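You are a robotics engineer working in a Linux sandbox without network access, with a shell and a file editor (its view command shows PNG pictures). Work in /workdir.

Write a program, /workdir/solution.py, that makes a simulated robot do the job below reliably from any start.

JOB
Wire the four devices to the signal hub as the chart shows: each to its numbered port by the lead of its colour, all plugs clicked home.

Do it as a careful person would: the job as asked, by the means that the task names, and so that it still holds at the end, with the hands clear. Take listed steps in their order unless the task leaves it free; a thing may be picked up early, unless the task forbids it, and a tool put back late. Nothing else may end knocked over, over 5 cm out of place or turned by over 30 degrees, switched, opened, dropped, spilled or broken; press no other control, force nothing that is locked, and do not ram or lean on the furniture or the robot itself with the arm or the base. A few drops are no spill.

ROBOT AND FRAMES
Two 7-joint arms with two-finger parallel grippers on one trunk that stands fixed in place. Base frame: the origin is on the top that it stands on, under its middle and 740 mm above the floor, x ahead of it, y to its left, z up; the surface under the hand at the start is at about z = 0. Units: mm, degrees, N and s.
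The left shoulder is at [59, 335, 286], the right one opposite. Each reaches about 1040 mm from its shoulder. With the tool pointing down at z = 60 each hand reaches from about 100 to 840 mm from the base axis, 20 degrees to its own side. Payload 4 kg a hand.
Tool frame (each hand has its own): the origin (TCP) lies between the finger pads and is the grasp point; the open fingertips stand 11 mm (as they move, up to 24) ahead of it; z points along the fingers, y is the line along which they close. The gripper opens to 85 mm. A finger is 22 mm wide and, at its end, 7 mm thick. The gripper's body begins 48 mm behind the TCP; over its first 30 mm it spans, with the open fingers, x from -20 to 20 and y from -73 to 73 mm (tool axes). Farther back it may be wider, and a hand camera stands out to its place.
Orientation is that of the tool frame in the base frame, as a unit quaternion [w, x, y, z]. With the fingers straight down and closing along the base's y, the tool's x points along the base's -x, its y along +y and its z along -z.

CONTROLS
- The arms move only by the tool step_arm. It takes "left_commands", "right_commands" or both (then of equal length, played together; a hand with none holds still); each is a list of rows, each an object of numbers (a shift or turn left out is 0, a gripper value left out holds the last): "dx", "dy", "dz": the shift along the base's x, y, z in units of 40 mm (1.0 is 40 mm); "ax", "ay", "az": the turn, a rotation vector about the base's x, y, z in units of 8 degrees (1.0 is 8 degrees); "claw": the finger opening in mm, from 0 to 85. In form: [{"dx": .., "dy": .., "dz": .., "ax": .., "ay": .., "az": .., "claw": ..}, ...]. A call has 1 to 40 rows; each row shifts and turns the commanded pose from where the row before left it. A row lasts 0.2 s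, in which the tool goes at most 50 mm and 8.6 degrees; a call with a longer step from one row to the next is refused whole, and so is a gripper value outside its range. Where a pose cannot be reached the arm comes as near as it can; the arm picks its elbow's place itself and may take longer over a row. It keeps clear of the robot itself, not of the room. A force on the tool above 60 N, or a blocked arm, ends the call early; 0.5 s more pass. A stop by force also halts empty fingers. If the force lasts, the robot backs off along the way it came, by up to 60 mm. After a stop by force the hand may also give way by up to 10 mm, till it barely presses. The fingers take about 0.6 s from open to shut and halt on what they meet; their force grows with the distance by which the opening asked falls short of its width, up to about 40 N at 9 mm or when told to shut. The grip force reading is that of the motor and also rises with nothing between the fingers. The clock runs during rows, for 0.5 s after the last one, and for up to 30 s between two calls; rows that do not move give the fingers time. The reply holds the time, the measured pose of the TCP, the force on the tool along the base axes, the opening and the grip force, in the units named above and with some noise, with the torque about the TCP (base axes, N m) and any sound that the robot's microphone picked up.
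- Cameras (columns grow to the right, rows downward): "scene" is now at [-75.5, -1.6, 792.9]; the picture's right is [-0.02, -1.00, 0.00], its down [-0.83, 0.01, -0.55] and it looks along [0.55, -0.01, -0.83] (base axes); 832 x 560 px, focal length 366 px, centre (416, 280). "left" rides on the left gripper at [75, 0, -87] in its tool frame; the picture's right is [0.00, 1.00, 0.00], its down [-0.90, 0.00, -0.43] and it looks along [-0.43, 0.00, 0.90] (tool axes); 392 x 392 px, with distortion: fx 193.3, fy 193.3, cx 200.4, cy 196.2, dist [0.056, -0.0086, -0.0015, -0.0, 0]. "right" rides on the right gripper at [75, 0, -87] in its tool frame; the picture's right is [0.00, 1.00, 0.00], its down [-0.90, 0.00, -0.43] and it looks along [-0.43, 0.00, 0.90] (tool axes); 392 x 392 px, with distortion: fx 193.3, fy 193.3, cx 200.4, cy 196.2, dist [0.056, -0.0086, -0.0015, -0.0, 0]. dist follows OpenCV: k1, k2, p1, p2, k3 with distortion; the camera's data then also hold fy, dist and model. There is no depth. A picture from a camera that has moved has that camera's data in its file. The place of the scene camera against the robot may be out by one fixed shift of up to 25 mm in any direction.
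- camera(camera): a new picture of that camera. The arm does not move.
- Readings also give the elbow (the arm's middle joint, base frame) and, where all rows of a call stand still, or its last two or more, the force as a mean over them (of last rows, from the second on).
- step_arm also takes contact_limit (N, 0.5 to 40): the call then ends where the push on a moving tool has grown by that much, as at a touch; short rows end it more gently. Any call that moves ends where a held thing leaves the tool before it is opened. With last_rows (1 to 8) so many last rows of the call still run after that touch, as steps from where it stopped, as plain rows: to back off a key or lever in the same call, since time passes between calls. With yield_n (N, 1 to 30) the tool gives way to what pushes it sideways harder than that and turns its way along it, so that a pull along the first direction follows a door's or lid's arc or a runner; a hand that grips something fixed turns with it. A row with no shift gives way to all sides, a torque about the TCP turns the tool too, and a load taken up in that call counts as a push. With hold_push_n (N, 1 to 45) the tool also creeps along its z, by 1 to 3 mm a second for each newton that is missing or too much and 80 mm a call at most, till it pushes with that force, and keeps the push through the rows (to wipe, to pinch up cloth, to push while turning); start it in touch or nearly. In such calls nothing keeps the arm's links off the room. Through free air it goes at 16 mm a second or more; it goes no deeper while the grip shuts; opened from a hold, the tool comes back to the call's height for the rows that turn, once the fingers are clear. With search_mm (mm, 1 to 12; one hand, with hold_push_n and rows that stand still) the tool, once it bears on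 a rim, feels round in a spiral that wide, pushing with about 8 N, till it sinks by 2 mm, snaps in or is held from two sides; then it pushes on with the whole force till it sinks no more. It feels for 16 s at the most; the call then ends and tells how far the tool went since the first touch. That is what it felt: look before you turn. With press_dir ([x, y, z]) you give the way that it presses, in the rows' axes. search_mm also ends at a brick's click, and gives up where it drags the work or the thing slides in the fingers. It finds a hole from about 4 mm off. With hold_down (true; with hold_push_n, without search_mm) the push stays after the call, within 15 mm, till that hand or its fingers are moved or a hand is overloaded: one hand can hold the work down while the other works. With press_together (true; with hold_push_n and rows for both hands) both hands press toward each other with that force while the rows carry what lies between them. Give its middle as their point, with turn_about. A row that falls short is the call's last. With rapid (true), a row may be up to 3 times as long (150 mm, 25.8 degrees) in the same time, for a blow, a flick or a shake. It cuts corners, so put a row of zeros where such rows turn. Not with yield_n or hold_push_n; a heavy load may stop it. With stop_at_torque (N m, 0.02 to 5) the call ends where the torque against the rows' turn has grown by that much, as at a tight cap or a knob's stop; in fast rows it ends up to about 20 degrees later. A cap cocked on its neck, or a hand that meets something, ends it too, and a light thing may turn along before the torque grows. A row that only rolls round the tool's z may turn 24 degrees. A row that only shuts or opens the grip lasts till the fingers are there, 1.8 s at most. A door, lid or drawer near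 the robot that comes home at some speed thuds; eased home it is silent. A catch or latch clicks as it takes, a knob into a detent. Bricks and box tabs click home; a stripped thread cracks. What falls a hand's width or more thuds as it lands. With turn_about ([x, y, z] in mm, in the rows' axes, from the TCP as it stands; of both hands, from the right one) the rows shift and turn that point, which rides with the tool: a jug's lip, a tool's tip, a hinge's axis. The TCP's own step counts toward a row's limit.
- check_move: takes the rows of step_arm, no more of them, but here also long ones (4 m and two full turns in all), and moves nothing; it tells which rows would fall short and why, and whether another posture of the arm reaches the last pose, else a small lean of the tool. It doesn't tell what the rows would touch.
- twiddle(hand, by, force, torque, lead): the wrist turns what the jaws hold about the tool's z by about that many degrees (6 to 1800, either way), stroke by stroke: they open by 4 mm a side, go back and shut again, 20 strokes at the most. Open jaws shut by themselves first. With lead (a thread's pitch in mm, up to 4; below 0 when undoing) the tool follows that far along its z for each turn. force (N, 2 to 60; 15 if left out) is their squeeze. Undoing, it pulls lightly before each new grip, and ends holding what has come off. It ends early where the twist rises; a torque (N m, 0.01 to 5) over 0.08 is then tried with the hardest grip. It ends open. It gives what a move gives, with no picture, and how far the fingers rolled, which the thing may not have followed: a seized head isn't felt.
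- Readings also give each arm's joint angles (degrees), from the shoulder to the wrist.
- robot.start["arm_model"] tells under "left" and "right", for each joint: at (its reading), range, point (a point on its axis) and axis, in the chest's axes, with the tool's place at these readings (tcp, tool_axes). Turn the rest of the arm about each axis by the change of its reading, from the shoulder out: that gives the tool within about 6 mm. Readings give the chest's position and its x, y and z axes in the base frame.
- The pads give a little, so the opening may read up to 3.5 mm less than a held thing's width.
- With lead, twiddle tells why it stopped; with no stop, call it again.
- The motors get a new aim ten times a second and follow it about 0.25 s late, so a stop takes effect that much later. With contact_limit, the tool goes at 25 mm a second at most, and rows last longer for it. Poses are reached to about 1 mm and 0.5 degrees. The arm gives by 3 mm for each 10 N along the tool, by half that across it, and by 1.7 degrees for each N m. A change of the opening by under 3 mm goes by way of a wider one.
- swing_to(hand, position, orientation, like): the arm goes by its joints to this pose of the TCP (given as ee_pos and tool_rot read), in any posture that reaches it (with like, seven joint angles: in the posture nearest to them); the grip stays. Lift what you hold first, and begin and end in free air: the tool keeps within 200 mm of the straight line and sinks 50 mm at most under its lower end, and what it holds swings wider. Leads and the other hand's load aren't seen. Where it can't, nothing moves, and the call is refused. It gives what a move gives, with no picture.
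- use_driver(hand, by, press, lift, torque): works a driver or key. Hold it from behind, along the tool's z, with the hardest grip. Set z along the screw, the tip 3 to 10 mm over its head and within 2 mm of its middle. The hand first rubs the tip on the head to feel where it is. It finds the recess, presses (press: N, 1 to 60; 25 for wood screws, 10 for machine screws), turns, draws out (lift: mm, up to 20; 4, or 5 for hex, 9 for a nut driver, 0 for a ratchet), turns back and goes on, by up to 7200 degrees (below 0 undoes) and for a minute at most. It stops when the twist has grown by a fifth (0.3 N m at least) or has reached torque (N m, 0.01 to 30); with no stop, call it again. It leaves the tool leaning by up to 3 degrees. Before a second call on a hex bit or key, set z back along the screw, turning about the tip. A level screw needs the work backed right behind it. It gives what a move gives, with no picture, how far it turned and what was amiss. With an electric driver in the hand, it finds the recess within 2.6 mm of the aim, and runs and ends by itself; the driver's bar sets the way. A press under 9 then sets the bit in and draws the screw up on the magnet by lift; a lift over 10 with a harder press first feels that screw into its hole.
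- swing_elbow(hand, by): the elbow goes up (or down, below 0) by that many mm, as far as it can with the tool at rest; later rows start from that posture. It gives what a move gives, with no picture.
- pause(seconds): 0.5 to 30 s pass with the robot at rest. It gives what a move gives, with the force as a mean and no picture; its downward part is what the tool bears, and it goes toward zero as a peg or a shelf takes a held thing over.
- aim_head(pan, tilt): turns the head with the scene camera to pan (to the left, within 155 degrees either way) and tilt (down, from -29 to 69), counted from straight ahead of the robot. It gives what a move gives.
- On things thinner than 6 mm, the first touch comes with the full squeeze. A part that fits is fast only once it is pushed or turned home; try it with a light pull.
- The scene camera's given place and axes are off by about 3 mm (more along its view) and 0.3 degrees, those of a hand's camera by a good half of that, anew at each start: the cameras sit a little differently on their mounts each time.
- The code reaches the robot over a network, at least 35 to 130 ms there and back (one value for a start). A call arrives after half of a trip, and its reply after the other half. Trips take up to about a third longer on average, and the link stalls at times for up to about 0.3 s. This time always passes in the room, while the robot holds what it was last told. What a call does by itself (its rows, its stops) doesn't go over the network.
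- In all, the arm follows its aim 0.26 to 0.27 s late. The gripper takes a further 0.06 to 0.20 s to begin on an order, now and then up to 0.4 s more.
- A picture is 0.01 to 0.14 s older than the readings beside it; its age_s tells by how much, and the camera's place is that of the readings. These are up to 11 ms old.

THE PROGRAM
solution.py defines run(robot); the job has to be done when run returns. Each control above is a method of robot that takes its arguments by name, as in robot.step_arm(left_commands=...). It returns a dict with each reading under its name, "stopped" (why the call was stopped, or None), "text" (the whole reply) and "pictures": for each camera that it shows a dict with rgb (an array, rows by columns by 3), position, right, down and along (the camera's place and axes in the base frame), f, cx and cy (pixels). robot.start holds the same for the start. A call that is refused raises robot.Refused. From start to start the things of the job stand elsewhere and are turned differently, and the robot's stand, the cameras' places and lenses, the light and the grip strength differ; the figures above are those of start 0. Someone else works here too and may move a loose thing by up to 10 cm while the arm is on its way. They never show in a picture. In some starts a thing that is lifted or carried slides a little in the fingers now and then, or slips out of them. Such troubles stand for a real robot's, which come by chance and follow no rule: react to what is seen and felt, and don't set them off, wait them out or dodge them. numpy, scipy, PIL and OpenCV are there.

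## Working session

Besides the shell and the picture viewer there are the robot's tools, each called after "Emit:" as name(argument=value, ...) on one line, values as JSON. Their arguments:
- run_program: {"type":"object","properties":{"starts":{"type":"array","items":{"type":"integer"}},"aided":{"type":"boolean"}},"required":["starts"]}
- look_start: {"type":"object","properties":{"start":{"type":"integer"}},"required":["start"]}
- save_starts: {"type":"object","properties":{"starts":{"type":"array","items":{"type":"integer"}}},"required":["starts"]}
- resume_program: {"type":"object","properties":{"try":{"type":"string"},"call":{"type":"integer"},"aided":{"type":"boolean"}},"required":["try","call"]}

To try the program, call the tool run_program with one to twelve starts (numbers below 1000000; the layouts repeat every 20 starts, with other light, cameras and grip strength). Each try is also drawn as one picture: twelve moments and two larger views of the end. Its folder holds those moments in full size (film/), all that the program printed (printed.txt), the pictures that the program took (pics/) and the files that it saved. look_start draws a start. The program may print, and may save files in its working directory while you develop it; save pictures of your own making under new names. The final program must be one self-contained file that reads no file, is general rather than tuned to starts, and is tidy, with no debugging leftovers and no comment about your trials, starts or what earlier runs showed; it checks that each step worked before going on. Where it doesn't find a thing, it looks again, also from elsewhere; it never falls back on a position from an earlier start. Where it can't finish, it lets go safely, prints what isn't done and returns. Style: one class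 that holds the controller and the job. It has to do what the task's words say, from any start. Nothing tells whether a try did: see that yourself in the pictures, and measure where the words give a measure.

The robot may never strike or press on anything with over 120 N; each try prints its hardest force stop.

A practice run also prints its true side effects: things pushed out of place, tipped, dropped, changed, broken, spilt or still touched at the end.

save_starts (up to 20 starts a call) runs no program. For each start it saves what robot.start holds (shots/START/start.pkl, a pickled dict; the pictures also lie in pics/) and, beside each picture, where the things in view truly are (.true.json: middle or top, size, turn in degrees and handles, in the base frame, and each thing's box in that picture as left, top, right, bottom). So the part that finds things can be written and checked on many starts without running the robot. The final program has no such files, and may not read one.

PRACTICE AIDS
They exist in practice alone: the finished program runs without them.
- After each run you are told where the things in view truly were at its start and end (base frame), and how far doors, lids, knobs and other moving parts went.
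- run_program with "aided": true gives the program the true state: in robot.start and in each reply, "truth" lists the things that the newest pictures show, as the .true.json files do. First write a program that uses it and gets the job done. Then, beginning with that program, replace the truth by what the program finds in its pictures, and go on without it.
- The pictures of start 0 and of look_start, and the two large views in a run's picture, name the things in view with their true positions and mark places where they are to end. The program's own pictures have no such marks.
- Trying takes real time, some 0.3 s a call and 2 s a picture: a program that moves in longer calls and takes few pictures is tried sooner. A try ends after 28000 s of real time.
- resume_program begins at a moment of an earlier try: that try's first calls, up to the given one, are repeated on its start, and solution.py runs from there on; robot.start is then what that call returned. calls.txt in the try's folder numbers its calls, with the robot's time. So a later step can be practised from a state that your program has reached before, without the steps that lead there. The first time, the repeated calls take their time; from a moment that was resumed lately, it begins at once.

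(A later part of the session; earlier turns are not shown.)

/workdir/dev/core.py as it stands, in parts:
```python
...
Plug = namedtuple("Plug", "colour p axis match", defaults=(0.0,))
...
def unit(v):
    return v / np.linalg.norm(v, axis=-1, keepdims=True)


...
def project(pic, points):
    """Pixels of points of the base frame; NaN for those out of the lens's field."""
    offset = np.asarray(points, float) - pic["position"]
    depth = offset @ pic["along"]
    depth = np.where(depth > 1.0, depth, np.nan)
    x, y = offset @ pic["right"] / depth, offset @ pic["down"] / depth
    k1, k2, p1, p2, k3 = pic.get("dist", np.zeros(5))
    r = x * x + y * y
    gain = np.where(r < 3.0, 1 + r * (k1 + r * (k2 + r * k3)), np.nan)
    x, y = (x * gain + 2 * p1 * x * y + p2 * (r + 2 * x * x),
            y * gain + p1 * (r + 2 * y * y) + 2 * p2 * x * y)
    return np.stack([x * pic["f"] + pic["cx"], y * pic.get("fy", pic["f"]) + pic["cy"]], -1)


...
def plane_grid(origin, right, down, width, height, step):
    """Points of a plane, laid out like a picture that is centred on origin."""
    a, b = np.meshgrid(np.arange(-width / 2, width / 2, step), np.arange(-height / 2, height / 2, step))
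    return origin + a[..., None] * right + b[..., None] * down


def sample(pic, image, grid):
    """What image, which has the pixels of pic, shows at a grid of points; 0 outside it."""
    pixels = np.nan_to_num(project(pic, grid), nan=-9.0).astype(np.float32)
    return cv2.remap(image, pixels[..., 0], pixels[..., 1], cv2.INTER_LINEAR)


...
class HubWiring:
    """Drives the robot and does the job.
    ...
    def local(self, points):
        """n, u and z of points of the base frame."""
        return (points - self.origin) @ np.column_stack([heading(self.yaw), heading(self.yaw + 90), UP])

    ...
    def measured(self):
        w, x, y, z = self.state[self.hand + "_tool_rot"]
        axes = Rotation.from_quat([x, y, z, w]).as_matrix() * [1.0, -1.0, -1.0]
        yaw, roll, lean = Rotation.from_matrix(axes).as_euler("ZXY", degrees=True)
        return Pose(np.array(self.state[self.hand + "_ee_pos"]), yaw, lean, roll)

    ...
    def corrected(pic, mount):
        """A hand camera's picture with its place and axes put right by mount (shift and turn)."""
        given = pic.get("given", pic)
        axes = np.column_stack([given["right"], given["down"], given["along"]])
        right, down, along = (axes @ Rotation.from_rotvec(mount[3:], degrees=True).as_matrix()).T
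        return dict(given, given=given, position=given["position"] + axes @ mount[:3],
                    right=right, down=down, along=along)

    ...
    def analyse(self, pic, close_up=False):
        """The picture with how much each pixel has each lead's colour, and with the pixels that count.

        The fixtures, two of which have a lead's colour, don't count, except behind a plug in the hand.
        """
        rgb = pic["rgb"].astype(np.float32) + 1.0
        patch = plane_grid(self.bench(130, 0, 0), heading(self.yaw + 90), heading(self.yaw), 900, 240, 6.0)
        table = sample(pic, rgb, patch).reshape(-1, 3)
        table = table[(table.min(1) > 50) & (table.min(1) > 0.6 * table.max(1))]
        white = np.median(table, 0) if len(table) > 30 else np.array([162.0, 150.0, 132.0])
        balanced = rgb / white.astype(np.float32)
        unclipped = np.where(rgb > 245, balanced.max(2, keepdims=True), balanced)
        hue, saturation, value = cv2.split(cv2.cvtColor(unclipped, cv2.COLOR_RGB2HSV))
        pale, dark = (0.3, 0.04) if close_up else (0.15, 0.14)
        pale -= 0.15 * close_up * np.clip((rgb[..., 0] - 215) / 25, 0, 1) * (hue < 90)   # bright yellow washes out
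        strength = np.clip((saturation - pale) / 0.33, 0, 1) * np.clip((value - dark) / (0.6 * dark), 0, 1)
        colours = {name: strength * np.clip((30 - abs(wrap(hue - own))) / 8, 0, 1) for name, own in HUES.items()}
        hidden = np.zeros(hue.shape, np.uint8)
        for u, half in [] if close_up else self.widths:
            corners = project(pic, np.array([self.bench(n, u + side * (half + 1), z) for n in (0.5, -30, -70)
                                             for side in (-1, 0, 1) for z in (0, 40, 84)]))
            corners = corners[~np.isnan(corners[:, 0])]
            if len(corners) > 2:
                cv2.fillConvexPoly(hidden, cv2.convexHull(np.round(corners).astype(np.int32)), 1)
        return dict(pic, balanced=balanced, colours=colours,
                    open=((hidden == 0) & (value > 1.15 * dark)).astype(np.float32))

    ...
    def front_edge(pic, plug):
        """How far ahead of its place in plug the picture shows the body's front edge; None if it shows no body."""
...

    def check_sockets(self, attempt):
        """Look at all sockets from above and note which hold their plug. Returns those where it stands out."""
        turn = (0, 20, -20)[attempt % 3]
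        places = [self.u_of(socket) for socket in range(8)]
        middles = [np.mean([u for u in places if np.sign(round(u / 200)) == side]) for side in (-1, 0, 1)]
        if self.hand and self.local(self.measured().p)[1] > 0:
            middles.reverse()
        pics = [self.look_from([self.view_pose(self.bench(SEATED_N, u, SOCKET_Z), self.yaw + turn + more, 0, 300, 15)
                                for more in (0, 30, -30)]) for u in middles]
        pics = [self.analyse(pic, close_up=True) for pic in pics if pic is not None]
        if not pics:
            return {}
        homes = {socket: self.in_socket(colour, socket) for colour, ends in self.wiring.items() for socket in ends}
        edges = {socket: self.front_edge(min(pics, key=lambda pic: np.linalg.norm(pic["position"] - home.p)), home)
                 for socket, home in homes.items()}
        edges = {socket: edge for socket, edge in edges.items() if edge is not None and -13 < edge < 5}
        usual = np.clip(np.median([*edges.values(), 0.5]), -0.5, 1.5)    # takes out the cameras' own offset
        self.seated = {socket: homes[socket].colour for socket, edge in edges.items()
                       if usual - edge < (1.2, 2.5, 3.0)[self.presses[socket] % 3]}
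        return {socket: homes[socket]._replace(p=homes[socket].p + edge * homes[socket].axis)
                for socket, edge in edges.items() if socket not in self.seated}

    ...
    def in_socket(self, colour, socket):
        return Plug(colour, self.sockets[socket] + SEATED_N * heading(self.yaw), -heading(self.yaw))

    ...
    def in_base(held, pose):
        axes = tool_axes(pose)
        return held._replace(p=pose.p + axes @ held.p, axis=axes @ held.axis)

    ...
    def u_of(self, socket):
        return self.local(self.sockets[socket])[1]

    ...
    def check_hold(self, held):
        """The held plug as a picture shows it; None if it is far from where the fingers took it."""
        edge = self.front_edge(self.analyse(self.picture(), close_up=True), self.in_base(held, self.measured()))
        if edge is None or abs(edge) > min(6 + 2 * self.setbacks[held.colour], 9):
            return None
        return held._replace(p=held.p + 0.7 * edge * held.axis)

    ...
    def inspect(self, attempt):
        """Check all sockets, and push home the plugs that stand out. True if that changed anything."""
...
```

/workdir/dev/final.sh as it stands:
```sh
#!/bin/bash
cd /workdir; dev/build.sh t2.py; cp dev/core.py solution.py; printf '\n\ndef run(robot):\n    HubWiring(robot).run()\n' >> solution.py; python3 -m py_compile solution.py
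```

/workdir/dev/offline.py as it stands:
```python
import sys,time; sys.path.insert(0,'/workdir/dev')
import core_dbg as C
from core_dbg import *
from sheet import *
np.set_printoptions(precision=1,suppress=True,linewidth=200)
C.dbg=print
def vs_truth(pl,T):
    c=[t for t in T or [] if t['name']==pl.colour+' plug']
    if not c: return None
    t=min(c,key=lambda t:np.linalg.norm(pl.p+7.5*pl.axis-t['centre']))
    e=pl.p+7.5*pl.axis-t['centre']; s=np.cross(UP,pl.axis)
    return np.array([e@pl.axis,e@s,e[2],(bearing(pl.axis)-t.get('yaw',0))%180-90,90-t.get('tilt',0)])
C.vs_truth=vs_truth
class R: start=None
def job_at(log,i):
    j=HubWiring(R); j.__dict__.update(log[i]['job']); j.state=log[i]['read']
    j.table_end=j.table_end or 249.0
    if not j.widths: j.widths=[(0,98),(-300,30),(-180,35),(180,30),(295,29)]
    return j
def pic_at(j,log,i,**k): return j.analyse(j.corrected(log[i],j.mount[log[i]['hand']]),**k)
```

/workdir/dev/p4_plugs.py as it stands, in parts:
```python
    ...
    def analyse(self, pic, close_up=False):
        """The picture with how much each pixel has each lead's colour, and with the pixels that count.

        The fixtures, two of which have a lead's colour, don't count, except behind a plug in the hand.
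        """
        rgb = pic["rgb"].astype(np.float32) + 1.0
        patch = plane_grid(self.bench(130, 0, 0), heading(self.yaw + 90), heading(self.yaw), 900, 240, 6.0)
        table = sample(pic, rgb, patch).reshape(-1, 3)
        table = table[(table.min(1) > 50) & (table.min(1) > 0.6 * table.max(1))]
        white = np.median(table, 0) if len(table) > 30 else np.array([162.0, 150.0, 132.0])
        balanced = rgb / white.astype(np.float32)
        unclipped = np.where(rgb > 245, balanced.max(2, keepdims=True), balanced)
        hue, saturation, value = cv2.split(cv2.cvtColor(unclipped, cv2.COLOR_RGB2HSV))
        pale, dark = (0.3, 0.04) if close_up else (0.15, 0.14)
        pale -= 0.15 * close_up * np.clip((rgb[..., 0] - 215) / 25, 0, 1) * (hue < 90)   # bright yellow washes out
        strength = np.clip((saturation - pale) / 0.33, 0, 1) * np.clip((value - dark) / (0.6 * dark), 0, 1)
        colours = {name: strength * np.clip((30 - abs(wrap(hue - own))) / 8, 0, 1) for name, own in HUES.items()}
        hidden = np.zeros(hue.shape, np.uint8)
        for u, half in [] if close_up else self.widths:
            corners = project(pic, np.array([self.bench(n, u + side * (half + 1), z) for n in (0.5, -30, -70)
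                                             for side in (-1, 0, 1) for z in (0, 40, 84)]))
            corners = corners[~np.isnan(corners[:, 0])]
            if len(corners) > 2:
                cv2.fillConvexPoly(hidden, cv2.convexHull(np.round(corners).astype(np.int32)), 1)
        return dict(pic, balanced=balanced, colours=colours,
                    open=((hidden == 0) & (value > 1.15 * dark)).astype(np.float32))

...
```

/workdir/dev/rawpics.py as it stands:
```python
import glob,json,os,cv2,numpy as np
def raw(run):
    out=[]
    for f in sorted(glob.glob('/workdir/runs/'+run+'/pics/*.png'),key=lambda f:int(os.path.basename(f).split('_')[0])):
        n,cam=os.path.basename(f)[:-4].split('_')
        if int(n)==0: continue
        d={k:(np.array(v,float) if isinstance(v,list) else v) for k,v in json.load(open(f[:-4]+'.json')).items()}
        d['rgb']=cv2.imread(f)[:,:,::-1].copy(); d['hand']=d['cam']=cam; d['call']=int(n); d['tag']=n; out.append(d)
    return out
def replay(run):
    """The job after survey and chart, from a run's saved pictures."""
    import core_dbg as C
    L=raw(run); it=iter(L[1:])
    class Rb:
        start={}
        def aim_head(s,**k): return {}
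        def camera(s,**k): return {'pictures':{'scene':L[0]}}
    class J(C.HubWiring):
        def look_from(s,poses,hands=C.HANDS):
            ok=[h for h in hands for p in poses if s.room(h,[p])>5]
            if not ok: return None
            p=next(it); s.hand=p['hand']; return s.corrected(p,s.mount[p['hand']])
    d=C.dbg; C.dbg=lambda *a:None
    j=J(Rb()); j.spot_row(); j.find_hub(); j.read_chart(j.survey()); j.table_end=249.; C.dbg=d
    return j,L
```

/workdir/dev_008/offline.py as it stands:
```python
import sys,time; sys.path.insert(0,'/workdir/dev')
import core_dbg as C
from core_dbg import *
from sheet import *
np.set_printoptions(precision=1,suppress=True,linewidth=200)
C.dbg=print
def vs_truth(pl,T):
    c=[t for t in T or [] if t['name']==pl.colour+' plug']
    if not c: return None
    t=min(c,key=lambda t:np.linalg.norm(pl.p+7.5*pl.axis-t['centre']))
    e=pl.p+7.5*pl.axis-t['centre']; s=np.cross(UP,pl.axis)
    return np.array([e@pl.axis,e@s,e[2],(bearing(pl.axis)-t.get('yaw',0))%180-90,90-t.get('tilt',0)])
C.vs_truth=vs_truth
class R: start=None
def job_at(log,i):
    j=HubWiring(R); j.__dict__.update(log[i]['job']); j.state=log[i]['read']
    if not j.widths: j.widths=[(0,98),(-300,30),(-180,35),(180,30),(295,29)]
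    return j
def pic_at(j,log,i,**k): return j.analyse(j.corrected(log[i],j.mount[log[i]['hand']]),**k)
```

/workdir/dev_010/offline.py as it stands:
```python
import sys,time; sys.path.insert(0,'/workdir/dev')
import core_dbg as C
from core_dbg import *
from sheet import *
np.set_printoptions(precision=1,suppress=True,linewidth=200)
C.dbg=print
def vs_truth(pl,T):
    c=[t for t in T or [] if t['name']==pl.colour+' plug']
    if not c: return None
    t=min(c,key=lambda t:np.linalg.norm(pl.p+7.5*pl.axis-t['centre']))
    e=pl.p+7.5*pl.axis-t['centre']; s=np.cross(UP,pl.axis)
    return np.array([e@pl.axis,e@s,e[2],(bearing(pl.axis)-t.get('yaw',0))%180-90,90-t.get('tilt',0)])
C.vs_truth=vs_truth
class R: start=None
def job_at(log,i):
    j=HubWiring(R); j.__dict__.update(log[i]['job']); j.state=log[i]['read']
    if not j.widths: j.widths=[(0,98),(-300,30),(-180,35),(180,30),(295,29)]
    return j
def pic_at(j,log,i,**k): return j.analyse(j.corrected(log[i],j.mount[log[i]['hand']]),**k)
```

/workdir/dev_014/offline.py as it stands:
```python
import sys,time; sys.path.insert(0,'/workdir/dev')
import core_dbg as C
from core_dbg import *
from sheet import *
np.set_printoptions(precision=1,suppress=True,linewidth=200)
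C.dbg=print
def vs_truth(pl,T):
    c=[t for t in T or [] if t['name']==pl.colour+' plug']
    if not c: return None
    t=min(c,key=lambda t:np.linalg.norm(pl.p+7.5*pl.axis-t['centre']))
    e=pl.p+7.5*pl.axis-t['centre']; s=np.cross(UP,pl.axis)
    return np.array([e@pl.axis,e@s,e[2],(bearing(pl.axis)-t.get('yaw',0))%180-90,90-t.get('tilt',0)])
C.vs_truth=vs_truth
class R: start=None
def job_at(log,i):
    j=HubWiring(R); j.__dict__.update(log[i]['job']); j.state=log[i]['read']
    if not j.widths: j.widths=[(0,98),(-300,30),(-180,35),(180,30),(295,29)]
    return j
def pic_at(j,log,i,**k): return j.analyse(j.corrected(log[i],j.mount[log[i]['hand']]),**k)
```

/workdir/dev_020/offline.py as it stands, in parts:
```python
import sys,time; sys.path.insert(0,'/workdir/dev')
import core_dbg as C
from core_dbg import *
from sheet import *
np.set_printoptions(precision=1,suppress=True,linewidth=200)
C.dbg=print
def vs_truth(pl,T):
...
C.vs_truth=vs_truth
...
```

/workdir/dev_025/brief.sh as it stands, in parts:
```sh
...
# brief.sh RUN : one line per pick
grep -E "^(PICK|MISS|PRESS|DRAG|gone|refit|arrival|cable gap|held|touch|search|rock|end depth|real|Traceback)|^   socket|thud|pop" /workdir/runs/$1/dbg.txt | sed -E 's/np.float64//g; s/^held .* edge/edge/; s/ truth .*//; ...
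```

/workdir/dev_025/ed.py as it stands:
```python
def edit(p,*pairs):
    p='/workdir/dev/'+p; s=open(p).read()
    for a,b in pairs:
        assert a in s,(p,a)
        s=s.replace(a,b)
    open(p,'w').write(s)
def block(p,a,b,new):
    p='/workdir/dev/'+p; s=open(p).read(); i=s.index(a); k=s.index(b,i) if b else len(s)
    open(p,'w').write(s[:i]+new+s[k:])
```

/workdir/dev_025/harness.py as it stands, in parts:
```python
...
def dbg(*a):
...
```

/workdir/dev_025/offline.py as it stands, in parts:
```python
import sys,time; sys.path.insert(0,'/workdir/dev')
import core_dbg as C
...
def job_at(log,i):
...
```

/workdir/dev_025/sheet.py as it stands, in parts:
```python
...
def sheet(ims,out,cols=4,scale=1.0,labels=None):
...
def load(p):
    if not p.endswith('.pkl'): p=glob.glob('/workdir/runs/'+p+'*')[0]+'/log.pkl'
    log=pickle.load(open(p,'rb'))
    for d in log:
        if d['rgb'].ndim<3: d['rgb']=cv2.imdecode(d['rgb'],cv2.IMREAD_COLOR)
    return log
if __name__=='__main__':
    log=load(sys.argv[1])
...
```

```bash
cd /workdir/dev; cat > /tmp/e22.py <<'EOF'
import sys,os,re,inspect,textwrap,pickle; sys.path.insert(0,'/workdir/dev')
from offline import *
from multiprocessing import Pool
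src=textwrap.dedent(inspect.getsource(HubWiring.analyse))
line=[l for l in src.split('\n') if 'washes out' in l][0]
def variant(new):
    ns=dict(C.__dict__); exec(src.replace(line,'    '+new),ns); return ns['analyse']
V=[HubWiring.analyse,
   variant("pale -= 0.15 * close_up * np.clip((rgb.max(2) - 190) / 40, 0, 1)"),
   variant("pale -= 0.15 * close_up * np.clip((rgb.max(2) - 150) / 70, 0, 1)"),
   variant("pale -= 0.15 * close_up * np.clip((value - 0.6) / 0.3, 0, 1)"),
   ]
def margin(pic,plug):
    side = unit(np.cross(pic["position"] - plug.p, plug.axis))
    strip = plane_grid(plug.p + 7.2 * np.cross(plug.axis, side), side, -plug.axis, 16, 48, 0.25)
    w=cv2.morphologyEx(sample(pic, pic['colours'][plug.colour], strip), cv2.MORPH_CLOSE, np.ones((1, 33)))[:,22:43].mean(1)
    return round(float(np.percentile(w[70:125],20)),2), round(float(w[12:28].mean()),2)
def one(d):
    out=[]
    try: log=load(d+'/log.pkl'); txt=open(d+'/dbg.txt').read()
    except Exception: return []
    name=os.path.basename(d)
    for m in re.finditer(r'\[pic (\d+)\] #\d+ check_hold.*\nheld \[([^\]]*)\] (\S+) edge (\S+)',txt):
        i=int(m.group(1)); colour=re.findall(r'PICK (\w+)',txt[:m.start()])[-1]
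        j=job_at(log,i); a=np.radians(float(m.group(3)))
        held=Plug(colour,np.array(m.group(2).split(),float),np.array([-np.cos(a),0,np.sin(a)]))
        q=j.corrected(log[i],j.mount[log[i]['hand']]); h=j.in_base(held,j.measured())
        P=[f(j,q,True) for f in V]
        out.append(('hold',name,i,colour,[j.front_edge(p,h) for p in P],[margin(p,h) for p in P]))
    for i,d in enumerate(log):
        if not d['tag'].startswith('check_sockets'): continue
        j=job_at(log,i); q=j.corrected(d,j.mount[d['hand']]); P=None
        for colour,ends in j.wiring.items():
            for k in ends:
                h=j.in_socket(colour,k)
                if abs(j.local(q['position'])[1]-j.u_of(k))>100: continue
                P=P or [f(j,q,True) for f in V]
                out.append(('in' if k in j.seated else 'out',name,i,colour,[j.front_edge(p,h) for p in P],[margin(p,h) for p in P]))
    return out
if __name__=='__main__':
    with Pool(2) as P: res=sum(P.map(one,sorted(glob.glob('/workdir/runs/02[0-8]_*'))),[])
    pickle.dump(res,open('/tmp/res22.pkl','wb'))
    for kind in ('hold','in','out'):
        R_=[r for r in res if r[0]==kind]; print(kind,len(R_),'None',[sum(r[4][v] is None for r in R_) for v in range(len(V))])
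        for v in range(len(V)): print('  ',v,'body',np.percentile([r[5][v][0] for r in R_],[1,2,5,20,50])*100,'collar',np.percentile([r[5][v][1] for r in R_],[50,95,99,100])*100)
        for r in R_:
            e=r[4]
            if len({x is None for x in e})>1 or (e[0] is not None and max(e)-min(e)>0.6): print('    ',r[1:5])
EOF
time python3 /tmp/e22.py 2>&1 | sed 's/np.float64//g' | cut -c1-200
```

```text
hold 412 None [0, 0, 0, 0]
   0 body [ 73.3  81.2  86.6  98.  100. ] collar [ 0.  11.4 37.4 71. ]
   1 body [ 73.3  81.2  86.6  98.  100. ] collar [ 0.  11.4 37.4 71. ]
   2 body [ 73.3  82.2  87.   98.  100. ] collar [ 0.  12.  38.9 78. ]
   3 body [ 79.3  84.   91.  100.  100. ] collar [ 0.  24.  61.9 85. ]
     ('020_start30414', 29, 'yellow', [(2.75), (2.75), (3.0), (11.0)])
     ('020_start30516', 62, 'blue', [(-1.25), (-1.25), (-1.25), (3.75)])
     ('020_start30617', 34, 'blue', [(3.25), (3.25), (3.25), (4.5)])
     ('020_start30617', 39, 'blue', [(2.5), (2.5), (2.5), (3.25)])
     ('020_start30617', 44, 'green', [(-0.25), (-0.25), (-0.25), (3.75)])
     ('020_start30912', 47, 'blue', [(-0.5), (-0.5), (-0.5), (4.75)])
     ('021_start40000', 59, 'blue', [(2.25), (2.25), (2.25), (3.75)])
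     ('025_start41509', 43, 'yellow', [(2.75), (2.75), (2.75), (3.5)])
     ('026_start60711', 24, 'green', [(1.5), (1.5), (1.5), (3.25)])
in 983 None [2, 0, 0, 0]
   0 body [57. 58. 63. 72. 90.] collar [0. 0. 0. 2.]
   1 body [ 60.  62.  66.  75. 100.] collar [0. 0. 1. 2.]
   2 body [ 65.8  67.   71.   84.  100. ] collar [0. 1. 2. 3.]
   3 body [ 78.  83.  86.  98. 100.] collar [0. 1. 4. 8.]
     ('028_start70107', 31, 'green', [None, (0.25), (0.25), (0.25)])
     ('028_start70107', 34, 'green', [None, (-0.25), (0.25), (0.25)])
out 176 None [139, 139, 139, 139]
   0 body [0. 0. 0. 0. 0.] collar [ 0.   0.   2.2 10. ]
   1 body [0. 0. 0. 0. 0.] collar [ 0.  0.  3. 13.]
   2 body [0. 0. 0. 0. 0.] collar [ 0.   0.   4.8 18. ]
   3 body [0. 0. 0. 0. 0.] collar [ 0.  0.  5. 17.]
real	0m53.260s
user	1m35.492s
sys	0m1.459s
```

```bash
cd /workdir/dev; python3 - <<'EOF'
import sys; sys.path.insert(0,'/workdir/dev')
from ed import *
edit('p4_plugs.py',("        pale -= 0.15 * close_up * np.clip((rgb[..., 0] - 215) / 25, 0, 1) * (hue < 90)   # bright yellow washes out\n",
"        pale -= 0.15 * close_up * np.clip((rgb.max(2) - 150) / 70, 0, 1)    # bright colours wash out\n"))
EOF
./final.sh; cd ..; cp solution.py dev/final_029.py; awk 'length>120' solution.py; grep -c dbg solution.py; wc -l solution.py; python3 -m pyflakes solution.py 2>&1 | head
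```

```text
0
1505 solution.py
python3.13: No module named pyflakes
```

Emit:
run_program(starts=[80005,80107,80208,80309,80414,80516,80617,80718,80800,80903,81010,81112])

```text
start 80005: the program ran to its end; ended at 410 s after 191 calls; force stops 0; side effects: none; picture: runs/029_start80005/film.png
truly, at the start (base frame, mm): yellow lead middle [614.0, -66.0, 3.0]; yellow plug middle [547.0, 44.0, 8.0], turned -154.0 degrees; yellow plug middle [585.0, 60.0, 8.0], turned -158.0 degrees; green lead middle [571.0, 23.0, 8.0]; green plug middle [458.0, 83.0, 8.0], turned 57.0 degrees; green plug middle [481.0, 119.0, 8.0], turned 57.0 degrees; blue lead middle [351.0, 283.0, 3.0]; blue plug middle [422.0, 175.0, 8.0], turned 43.0 degrees; blue plug middle [453.0, 203.0, 8.0], turned 42.0 degrees; red lead middle [209.0, 228.0, 3.0]; red plug middle [297.0, 134.0, 8.0], turned -127.0 degrees; red plug middle [323.0, 167.0, 8.0], turned 52.0 degrees; wiring chart middle [280.0, -213.0, 133.0], turned 139.0 degrees
truly, at the end (base frame, mm): yellow lead middle [543.0, 6.0, 22.0]; yellow plug middle [491.0, -117.0, 45.0], turned 132.0 degrees; yellow plug middle [412.0, -38.0, 45.0], turned 135.0 degrees; green lead middle [526.0, -26.0, 30.0]; green plug middle [576.0, -202.0, 45.0], turned 135.0 degrees; green plug middle [348.0, 26.0, 45.0], turned 138.0 degrees; blue lead middle [390.0, 148.0, 25.0]; blue plug middle [237.0, 137.0, 45.0], turned -36.0 degrees; blue plug middle [380.0, -6.0, 45.0], turned 134.0 degrees; red lead middle [312.0, 219.0, 24.0]; red plug middle [156.0, 219.0, 46.0], turned -39.0 degrees; red plug middle [316.0, 58.0, 45.0], turned -42.0 degrees
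All four devices are wired as the chart shows.

start 80107: the program ran to its end; ended at 556 s after 254 calls; force stops 0; side effects: none; picture: runs/029_start80107/film.png
truly, at the start (base frame, mm): yellow lead middle [533.0, -157.0, 3.0]; yellow plug middle [534.0, -27.0, 8.0], turned 170.0 degrees; yellow plug middle [576.0, -35.0, 8.0], turned 170.0 degrees; green lead middle [439.0, -260.0, 3.0]; green plug middle [430.0, -131.0, 8.0], turned -9.0 degrees; green plug middle [471.0, -137.0, 8.0], turned -9.0 degrees; blue lead middle [524.0, 174.0, 3.0]; blue plug middle [568.0, 53.0, 8.0], turned 29.0 degrees; blue plug middle [605.0, 74.0, 8.0], turned 29.0 degrees; red lead middle [440.0, 107.0, 3.0]; red plug middle [448.0, -23.0, 8.0], turned -165.0 degrees; red plug middle [488.0, -12.0, 8.0], turned 15.0 degrees; wiring chart middle [170.0, 49.0, 133.0], turned 93.0 degrees
truly, at the end (base frame, mm): yellow lead middle [538.0, -126.0, 24.0]; yellow plug middle [415.0, -180.0, 45.0], turned 88.0 degrees; yellow plug middle [415.0, -68.0, 45.0], turned 92.0 degrees; green lead middle [506.0, -139.0, 27.0]; green plug middle [415.0, -300.0, 46.0], turned -100.0 degrees; green plug middle [415.0, 22.0, 46.0], turned -113.0 degrees; blue lead middle [530.0, 79.0, 21.0]; blue plug middle [415.0, 180.0, 44.0], turned -108.0 degrees; blue plug middle [415.0, -22.0, 45.0], turned -87.0 degrees; red lead middle [526.0, 179.0, 24.0]; red plug middle [415.0, 295.0, 45.0], turned -83.0 degrees; red plug middle [415.0, 68.0, 45.0], turned -90.0 degrees
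All four devices are wired as the chart shows.

start 80208: the program ran to its end; ended at 456 s after 219 calls; force stops 0; side effects: none; picture: runs/029_start80208/film.png
truly, at the start (base frame, mm): yellow lead middle [548.0, -118.0, 3.0]; yellow plug middle [549.0, 13.0, 8.0], turned 166.0 degrees; yellow plug middle [590.0, 2.0, 8.0], turned 166.0 degrees; green lead middle [448.0, -276.0, 3.0]; green plug middle [468.0, -148.0, 8.0], turned -20.0 degrees; green plug middle [508.0, -161.0, 8.0], turned -19.0 degrees; blue lead middle [587.0, 276.0, 3.0]; blue plug middle [573.0, 148.0, 8.0], turned 3.0 degrees; blue plug middle [615.0, 150.0, 8.0], turned 2.0 degrees; red lead middle [486.0, 268.0, 3.0]; red plug middle [434.0, 150.0, 8.0], turned 166.0 degrees; red plug middle [474.0, 140.0, 8.0], turned -15.0 degrees; wiring chart middle [168.0, -17.0, 133.0], turned 89.0 degrees
truly, at the end (base frame, mm): yellow lead middle [536.0, -121.0, 20.0]; yellow plug middle [415.0, -180.0, 45.0], turned -99.0 degrees; yellow plug middle [415.0, -68.0, 45.0], turned 85.0 degrees; green lead middle [500.0, -137.0, 27.0]; green plug middle [415.0, -300.0, 45.0], turned -103.0 degrees; green plug middle [415.0, 22.0, 45.0], turned 92.0 degrees; blue lead middle [530.0, 81.0, 24.0]; blue plug middle [415.0, 180.0, 45.0], turned 83.0 degrees; blue plug middle [415.0, -22.0, 45.0], turned 87.0 degrees; red lead middle [525.0, 188.0, 24.0]; red plug middle [415.0, 295.0, 45.0], turned 83.0 degrees; red plug middle [415.0, 68.0, 45.0], turned 86.0 degrees
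All four devices are wired as the chart shows.

start 80309: the program ran to its end; ended at 653 s after 284 calls; force stops 0; side effects: none; picture: runs/029_start80309/film.png
truly, at the start (base frame, mm): yellow lead middle [485.0, -197.0, 3.0]; yellow plug middle [465.0, -69.0, 8.0], turned -180.0 degrees; yellow plug middle [507.0, -70.0, 8.0], turned 180.0 degrees; green lead middle [448.0, -304.0, 4.0]; green plug middle [446.0, -172.0, 8.0], turned -9.0 degrees; green plug middle [496.0, -185.0, 8.0], turned -15.0 degrees; blue lead middle [645.0, 117.0, 0.0]; blue plug middle [568.0, 14.0, 8.0], turned 152.0 degrees; blue plug middle [605.0, -6.0, 8.0], turned 152.0 degrees; red lead middle [533.0, 26.0, 3.0]; red plug middle [548.0, -80.0, 8.0], turned 165.0 degrees; red plug middle [588.0, -90.0, 8.0], turned -15.0 degrees; wiring chart middle [168.0, -20.0, 133.0], turned 89.0 degrees
truly, at the end (base frame, mm): yellow lead middle [539.0, -223.0, 24.0]; yellow plug middle [415.0, -280.0, 46.0], turned -99.0 degrees; yellow plug middle [415.0, -168.0, 45.0], turned -93.0 degrees; green lead middle [503.0, -239.0, 24.0]; green plug middle [415.0, -400.0, 45.0], turned 88.0 degrees; green plug middle [415.0, -78.0, 45.0], turned 91.0 degrees; blue lead middle [530.0, -19.0, 23.0]; blue plug middle [415.0, 80.0, 45.0], turned -69.0 degrees; blue plug middle [415.0, -122.0, 45.0], turned -66.0 degrees; red lead middle [509.0, 108.0, 33.0]; red plug middle [415.0, -32.0, 45.0], turned -87.0 degrees
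All four devices are wired as the chart shows.

start 80414: the program ran to its end; ended at 589 s after 270 calls; force stops 0; side effects: none; picture: runs/029_start80414/film.png
truly, at the start (base frame, mm): yellow lead middle [360.0, -278.0, 3.0]; yellow plug middle [413.0, -160.0, 8.0], turned 147.0 degrees; yellow plug middle [448.0, -184.0, 8.0], turned 147.0 degrees; green lead middle [399.0, -83.0, 3.0]; green plug middle [498.0, 0.0, 8.0], turned -60.0 degrees; green plug middle [519.0, -36.0, 8.0], turned -60.0 degrees; blue lead middle [732.0, 186.0, 5.0]; blue plug middle [657.0, 81.0, 8.0], turned 138.0 degrees; blue plug middle [694.0, 63.0, 8.0], turned 152.0 degrees; red lead middle [666.0, 165.0, 3.0]; red plug middle [540.0, 138.0, 8.0], turned -69.0 degrees; red plug middle [555.0, 99.0, 8.0], turned -72.0 degrees; wiring chart middle [297.0, 274.0, 133.0], turned 53.0 degrees
truly, at the end (base frame, mm): yellow lead middle [433.0, -116.0, 25.0]; yellow plug middle [307.0, -67.0, 45.0], turned 42.0 degrees; yellow plug middle [387.0, 13.0, 46.0], turned 50.0 degrees; green lead middle [398.0, -100.0, 24.0]; green plug middle [451.0, 76.0, 45.0], turned 40.0 degrees; blue lead middle [573.0, 36.0, 23.0]; blue plug middle [562.0, 188.0, 45.0], turned -96.0 degrees; blue plug middle [419.0, 45.0, 45.0], turned 45.0 degrees; red lead middle [638.0, 108.0, 25.0]; red plug middle [643.0, 268.0, 46.0], turned -130.0 degrees; red plug middle [483.0, 108.0, 46.0], turned -117.0 degrees; wiring chart middle [297.0, 274.0, 133.0], turned 53.0 degrees
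All four devices are wired as the chart shows.

start 80516: the program ran to its end; ended at 573 s after 274 calls; force stops 0; side effects: none; picture: runs/029_start80516/film.png
truly, at the start (base frame, mm): yellow lead middle [571.0, -124.0, 3.0]; yellow plug middle [497.0, -18.0, 8.0], turned -154.0 degrees; yellow plug middle [535.0, 0.0, 8.0], turned -154.0 degrees; green lead middle [429.0, -280.0, 3.0]; green plug middle [448.0, -150.0, 8.0], turned -34.0 degrees; green plug middle [483.0, -173.0, 8.0], turned -34.0 degrees; blue lead middle [559.0, 205.0, 3.0]; blue plug middle [551.0, 76.0, 8.0], turned -2.0 degrees; blue plug middle [593.0, 81.0, 8.0], turned 8.0 degrees; red lead middle [494.0, 274.0, 3.0]; red plug middle [456.0, 150.0, 8.0], turned 171.0 degrees; red plug middle [496.0, 146.0, 8.0], turned -7.0 degrees; wiring chart middle [188.0, 18.0, 133.0], turned 95.0 degrees
truly, at the end (base frame, mm): yellow lead middle [538.0, -122.0, 23.0]; yellow plug middle [415.0, -180.0, 46.0], turned 110.0 degrees; yellow plug middle [415.0, -68.0, 46.0], turned 95.0 degrees; green lead middle [502.0, -136.0, 36.0]; green plug middle [415.0, -300.0, 46.0], turned -98.0 degrees; green plug middle [415.0, 22.0, 45.0], turned 93.0 degrees; blue lead middle [530.0, 80.0, 23.0]; blue plug middle [415.0, 180.0, 45.0], turned 29.0 degrees; blue plug middle [415.0, -22.0, 45.0], turned 90.0 degrees; red lead middle [526.0, 183.0, 24.0]; red plug middle [415.0, 295.0, 45.0], turned -79.0 degrees; red plug middle [415.0, 68.0, 45.0], turned 90.0 degrees
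All four devices are wired as the chart shows.

start 80617: the program ran to its end; ended at 1661 s after 633 calls; force stops 0; side effects: none; picture: runs/029_start80617/film.png
truly, at the start (base frame, mm): yellow lead middle [552.0, -178.0, 4.0]; yellow plug middle [572.0, -51.0, 8.0], turned -15.0 degrees; yellow plug middle [613.0, -64.0, 8.0], turned -16.0 degrees; green lead middle [529.0, -192.0, 6.0]; green plug middle [471.0, -65.0, 8.0], turned 18.0 degrees; green plug middle [522.0, -73.0, 8.0], turned 43.0 degrees; blue lead middle [523.0, 145.0, 3.0]; blue plug middle [514.0, 15.0, 8.0], turned 29.0 degrees; blue plug middle [551.0, 36.0, 8.0], turned 29.0 degrees; red lead middle [490.0, 333.0, 3.0]; red plug middle [464.0, 206.0, 8.0], turned 178.0 degrees; red plug middle [506.0, 205.0, 8.0], turned -2.0 degrees; wiring chart middle [193.0, -14.0, 133.0], turned 81.0 degrees
truly, at the end (base frame, mm): yellow lead middle [517.0, -53.0, 20.0]; yellow plug middle [421.0, 23.0, 8.0], turned 44.0 degrees; yellow plug middle [416.0, -18.0, 45.0], turned 85.0 degrees; green lead middle [503.0, -89.0, 25.0]; green plug middle [415.0, -250.0, 45.0], turned 87.0 degrees; green plug middle [415.0, 72.0, 45.0], turned 94.0 degrees; blue lead middle [527.0, 115.0, 23.0]; blue plug middle [415.0, 230.0, 45.0], turned -103.0 degrees; blue plug middle [415.0, 28.0, 45.0], turned -84.0 degrees; red lead middle [524.0, 229.0, 24.0]; red plug middle [415.0, 345.0, 45.0], turned -84.0 degrees; red plug middle [415.0, 118.0, 45.0], turned 81.0 degrees
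Not done: the plugs could not all be put in. Leads not yet wired: yellow.

start 80718: the program ran to its end; ended at 583 s after 266 calls; force stops 0; side effects: none; picture: runs/029_start80718/film.png
truly, at the start (base frame, mm): yellow lead middle [605.0, -48.0, 3.0]; yellow plug middle [487.0, 6.0, 8.0], turned -124.0 degrees; yellow plug middle [511.0, 40.0, 8.0], turned -124.0 degrees; green lead middle [638.0, -180.0, 3.0]; green plug middle [542.0, -93.0, 8.0], turned 39.0 degrees; green plug middle [574.0, -68.0, 8.0], turned 40.0 degrees; blue lead middle [432.0, 231.0, 3.0]; blue plug middle [471.0, 108.0, 8.0], turned 27.0 degrees; blue plug middle [508.0, 127.0, 8.0], turned -153.0 degrees; red lead middle [229.0, 159.0, 3.0]; red plug middle [334.0, 80.0, 8.0], turned -104.0 degrees; red plug middle [344.0, 120.0, 8.0], turned 76.0 degrees; wiring chart middle [228.0, -185.0, 133.0], turned 129.0 degrees
truly, at the end (base frame, mm): yellow lead middle [608.0, -60.0, 22.0]; yellow plug middle [562.0, -188.0, 45.0], turned 147.0 degrees; yellow plug middle [482.0, -108.0, 45.0], turned 142.0 degrees; green lead middle [593.0, -99.0, 38.0]; green plug middle [647.0, -272.0, 46.0], turned -54.0 degrees; green plug middle [419.0, -44.0, 46.0], turned 145.0 degrees; blue lead middle [460.0, 78.0, 24.0]; blue plug middle [307.0, 67.0, 45.0], turned 131.0 degrees; blue plug middle [450.0, -76.0, 45.0], turned 133.0 degrees; red lead middle [390.0, 140.0, 23.0]; red plug middle [226.0, 148.0, 46.0], turned -38.0 degrees; red plug middle [387.0, -12.0, 44.0], turned 154.0 degrees
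All four devices are wired as the chart shows.

start 80800: the program ran to its end; ended at 523 s after 261 calls; force stops 0; side effects: none; picture: runs/029_start80800/film.png
truly, at the start (base frame, mm): yellow lead middle [624.0, -31.0, 3.0]; yellow plug middle [496.0, -15.0, 8.0], turned -107.0 degrees; yellow plug middle [508.0, 25.0, 8.0], turned -107.0 degrees; green lead middle [672.0, -103.0, 3.0]; green plug middle [543.0, -103.0, 8.0], turned 81.0 degrees; green plug middle [549.0, -62.0, 8.0], turned 81.0 degrees; blue lead middle [393.0, 236.0, 3.0]; blue plug middle [464.0, 128.0, 8.0], turned 43.0 degrees; blue plug middle [495.0, 157.0, 8.0], turned 42.0 degrees; red lead middle [334.0, 130.0, 3.0]; red plug middle [391.0, 14.0, 8.0], turned -144.0 degrees; red plug middle [425.0, 38.0, 8.0], turned 35.0 degrees; wiring chart middle [257.0, -221.0, 133.0], turned 128.0 degrees
truly, at the end (base frame, mm): yellow lead middle [610.0, -60.0, 25.0]; yellow plug middle [562.0, -187.0, 45.0], turned -49.0 degrees; yellow plug middle [483.0, -108.0, 46.0], turned 153.0 degrees; green lead middle [595.0, -96.0, 24.0]; green plug middle [647.0, -272.0, 45.0], turned 149.0 degrees; green plug middle [419.0, -44.0, 45.0], turned 139.0 degrees; blue lead middle [448.0, 65.0, 29.0]; blue plug middle [307.0, 67.0, 45.0], turned -49.0 degrees; blue plug middle [451.0, -76.0, 46.0], turned 145.0 degrees; red lead middle [375.0, 147.0, 32.0]; red plug middle [226.0, 148.0, 45.0], turned -42.0 degrees; red plug middle [387.0, -12.0, 45.0], turned 137.0 degrees
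All four devices are wired as the chart shows.

start 80903: the program ran to its end; ended at 461 s after 205 calls; force stops 0; side effects: none; picture: runs/029_start80903/film.png
truly, at the start (base frame, mm): yellow lead middle [379.0, -297.0, 3.0]; yellow plug middle [415.0, -173.0, 8.0], turned -25.0 degrees; yellow plug middle [453.0, -191.0, 8.0], turned -25.0 degrees; green lead middle [390.0, -49.0, 3.0]; green plug middle [508.0, 5.0, 8.0], turned -78.0 degrees; green plug middle [517.0, -36.0, 8.0], turned -78.0 degrees; blue lead middle [722.0, 58.0, 3.0]; blue plug middle [598.0, 22.0, 8.0], turned -65.0 degrees; blue plug middle [616.0, -16.0, 8.0], turned 116.0 degrees; red lead middle [703.0, 202.0, 3.0]; red plug middle [578.0, 170.0, 8.0], turned 114.0 degrees; red plug middle [595.0, 131.0, 8.0], turned -67.0 degrees; wiring chart middle [236.0, 170.0, 133.0], turned 36.0 degrees
truly, at the end (base frame, mm): yellow lead middle [433.0, -117.0, 26.0]; yellow plug middle [307.0, -67.0, 45.0], turned 44.0 degrees; yellow plug middle [387.0, 13.0, 46.0], turned 50.0 degrees; green lead middle [398.0, -100.0, 24.0]; green plug middle [450.0, 76.0, 46.0], turned 50.0 degrees; blue lead middle [572.0, 34.0, 24.0]; blue plug middle [562.0, 187.0, 45.0], turned -121.0 degrees; blue plug middle [419.0, 44.0, 45.0], turned 60.0 degrees; red lead middle [643.0, 111.0, 24.0]; red plug middle [643.0, 269.0, 45.0], turned 38.0 degrees; red plug middle [482.0, 108.0, 45.0], turned 44.0 degrees
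All four devices are wired as the chart shows.

start 81010: the program ran to its end; ended at 558 s after 256 calls; force stops 0; side effects: none; picture: runs/029_start81010/film.png
truly, at the start (base frame, mm): yellow lead middle [515.0, -137.0, 3.0]; yellow plug middle [474.0, -12.0, 8.0], turned 175.0 degrees; yellow plug middle [515.0, -16.0, 8.0], turned 175.0 degrees; green lead middle [502.0, -299.0, 3.0]; green plug middle [456.0, -179.0, 8.0], turned 12.0 degrees; green plug middle [497.0, -170.0, 8.0], turned -163.0 degrees; blue lead middle [624.0, 230.0, 3.0]; blue plug middle [570.0, 113.0, 8.0], turned 165.0 degrees; blue plug middle [610.0, 102.0, 8.0], turned 165.0 degrees; red lead middle [548.0, 222.0, 3.0]; red plug middle [463.0, 125.0, 8.0], turned 148.0 degrees; red plug middle [498.0, 103.0, 8.0], turned -32.0 degrees; wiring chart middle [202.0, 0.0, 133.0], turned 87.0 degrees
truly, at the end (base frame, mm): yellow lead middle [537.0, -110.0, 24.0]; yellow plug middle [415.0, -180.0, 45.0], turned -89.0 degrees; yellow plug middle [415.0, -67.0, 45.0], turned -88.0 degrees; green lead middle [505.0, -137.0, 32.0]; green plug middle [415.0, -300.0, 45.0], turned -89.0 degrees; green plug middle [415.0, 22.0, 45.0], turned 87.0 degrees; blue lead middle [530.0, 81.0, 23.0]; blue plug middle [415.0, 180.0, 45.0], turned 89.0 degrees; blue plug middle [415.0, -22.0, 46.0], turned 85.0 degrees; red lead middle [526.0, 182.0, 23.0]; red plug middle [414.0, 295.0, 45.0], turned 89.0 degrees; red plug middle [415.0, 68.0, 45.0], turned 91.0 degrees
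All four devices are wired as the chart shows.

start 81112: the program ran to its end; ended at 467 s after 211 calls; force stops 0; side effects: none; picture: runs/029_start81112/film.png
truly, at the start (base frame, mm): yellow lead middle [635.0, -37.0, 3.0]; yellow plug middle [535.0, 46.0, 8.0], turned -139.0 degrees; yellow plug middle [567.0, 73.0, 8.0], turned -139.0 degrees; green lead middle [554.0, -88.0, 3.0]; green plug middle [441.0, -25.0, 8.0], turned 52.0 degrees; green plug middle [467.0, 8.0, 8.0], turned 52.0 degrees; blue lead middle [348.0, 305.0, 3.0]; blue plug middle [399.0, 185.0, 8.0], turned 36.0 degrees; blue plug middle [436.0, 212.0, 8.0], turned -145.0 degrees; red lead middle [373.0, 196.0, 4.0]; red plug middle [452.0, 83.0, 8.0], turned 42.0 degrees; red plug middle [479.0, 134.0, 8.0], turned 44.0 degrees; wiring chart middle [286.0, -237.0, 133.0], turned 140.0 degrees
truly, at the end (base frame, mm): yellow lead middle [540.0, 9.0, 23.0]; yellow plug middle [491.0, -117.0, 45.0], turned -38.0 degrees; yellow plug middle [412.0, -37.0, 45.0], turned 135.0 degrees; green lead middle [524.0, -25.0, 24.0]; green plug middle [576.0, -201.0, 46.0], turned -54.0 degrees; green plug middle [348.0, 26.0, 45.0], turned -46.0 degrees; blue lead middle [389.0, 148.0, 25.0]; blue plug middle [237.0, 138.0, 45.0], turned 110.0 degrees; blue plug middle [380.0, -5.0, 46.0], turned 129.0 degrees; red lead middle [312.0, 219.0, 24.0]; red plug middle [155.0, 219.0, 45.0], turned -42.0 degrees; red plug middle [316.0, 58.0, 46.0], turned 123.0 degrees
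All four devices are wired as the chart shows.
```

```bash
cd /workdir; cat /tmp/e17.py; ls runs/029_start80617; head -5 runs/029_start80617/calls.txt; python3 /tmp/e17.py 029_start80617 2>&1 | cut -c1-260 | head -120
```

```text
import sys; sys.path.insert(0,'/workdir/dev')
from offline import *
from rawpics import replay
for run in sys.argv[1:]:
    j,L=replay(run); s=''; i=10
    while i<len(L):
        p=L[i]; n,u,z=j.local(p['position'])
        if z<200:
            tcp=j.local(p['position']+(-87*0+1)*150*p['along'])
            s+=f" {i}:{'H' if z<135 and 140<n<170 else 'L'}({tcp[0]:.0f},{tcp[1]:.0f})"
        elif abs(p['along'][2]+0.903)<0.01 and abs(z-335)<20 and all(abs(q['along'][2]+0.903)<0.01 for q in L[i:i+3]):
            pics=[j.analyse(j.corrected(q,j.mount[q['hand']]),close_up=True) for q in L[i:i+3]]
            homes = {socket: j.in_socket(colour, socket) for colour, ends in j.wiring.items() for socket in ends}
            e={k:j.front_edge(min(pics,key=lambda pic: np.linalg.norm(pic["position"]-h.p)),h) for k,h in sorted(homes.items())}
            s+=f"\n  CHECK {i}: "+' '.join('-' if v is None else str(v) for v in e.values())+'\n'; i+=2
        else: s+='.'
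        i+=1
    print(run,j.wiring,'\n',s)
calls.txt
film
film.png
pics
printed.txt
solution.py
1 1.4 s step_arm
2 10.0 s swing_to
3 11.2 s step_arm
4 19.1 s swing_to
5 20.3 s aim_head
029_start80617 {'red': (5, 3), 'yellow': (6, 0), 'green': (4, 2), 'blue': (7, 1)} 
 .... 14:L(83,-144) 15:H(46,-299)... 19:L(70,190) 20:H(48,295)... 24:L(131,220) 25:H(47,68)... 29:L(101,-9) 30:H(47,181)... 34:L(148,57) 35:H(48,-21)... 39:L(156,-160) 40:H(47,22)... 44:L(214,-142) 45:H(44,-67)............ 58:L(64,-83)... 62:L(65,-80)... 66:L(
  CHECK 107: -3.0 0.25 0.5 1.25 0.25 1.5 - -0.5

  CHECK 110: 1.0 0.0 0.25 1.0 0.5 1.25 - 0.25
.........
  CHECK 122: 1.0 0.0 0.25 1.0 0.5 1.5 - 0.0
.........
  CHECK 134: 0.0 -0.25 0.25 0.75 0.25 1.5 - 0.0
.........
  CHECK 146: 0.0 0.25 0.5 1.0 0.75 1.5 - 0.0

  CHECK 149: 0.0 0.0 0.25 0.75 0.25 1.25 - 0.0
.........
  CHECK 161: 0.0 -0.25 0.0 1.0 0.5 1.25 - -0.25
.........
  CHECK 173: 0.0 0.5 0.25 1.0 0.25 1.5 - 0.25
.........
  CHECK 185: -0.25 0.0 0.0 0.75 0.25 1.5 - 0.5
.........
  CHECK 197: 0.25 0.0 0.25 1.25 0.0 1.5 - 0.25
.........
  CHECK 209: 0.25 0.25 0.5 1.25 0.5 1.75 - 0.0
```

View /workdir/runs/029_start80617/film.png

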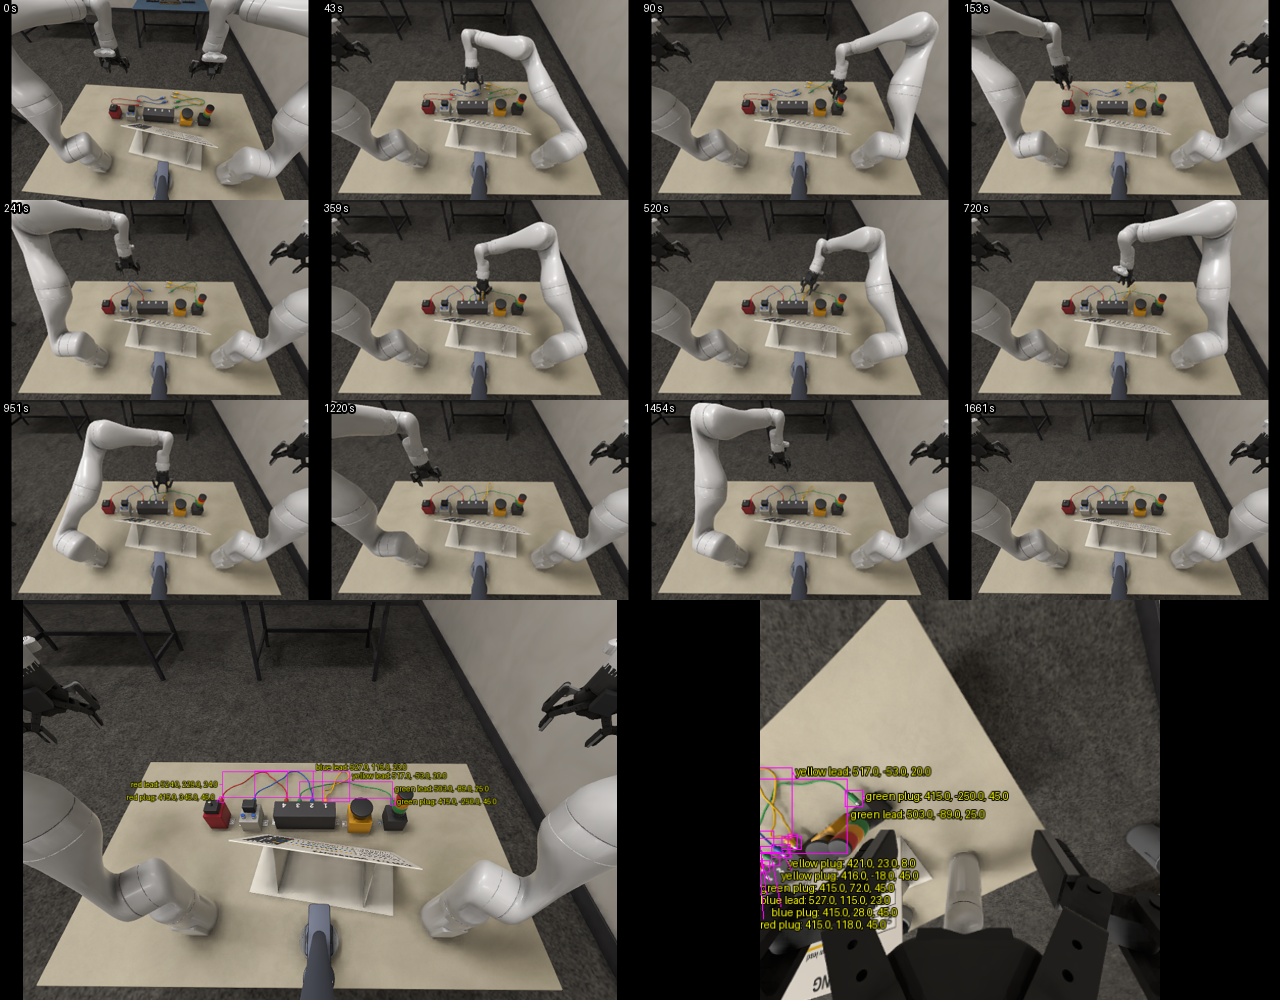

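```bash
cd /workdir; python3 /tmp/e17.py 029_start80617 2>&1 | sed -n 2p | fold -w 220; cat > /tmp/e23.py <<'EOF'
import sys; sys.path.insert(0,'/workdir/dev')
from offline import *
from rawpics import raw
L=raw(sys.argv[1]); idx=eval(sys.argv[2]); 
sheet([L[i]['rgb'][:260] for i in idx],'/workdir/v/s.png',4,1.0,[f"{i} c{L[i]['call']}" for i in idx])
EOF
python3 /tmp/e23.py 029_start80617 "[37,42,44,45,47,50,53,56,58,60,62,64,66,68,71,74]"
```

```text
 .... 14:L(83,-144) 15:H(46,-299)... 19:L(70,190) 20:H(48,295)... 24:L(131,220) 25:H(47,68)... 29:L(101,-9) 30:H(47,181)... 34:L(148,57) 35:H(48,-21)... 39:L(156,-160) 40:H(47,22)... 44:L(214,-142) 45:H(44,-67)..........
.. 58:L(64,-83)... 62:L(65,-80)... 66:L(68,-79).................. 85:H(58,-82).....................
```

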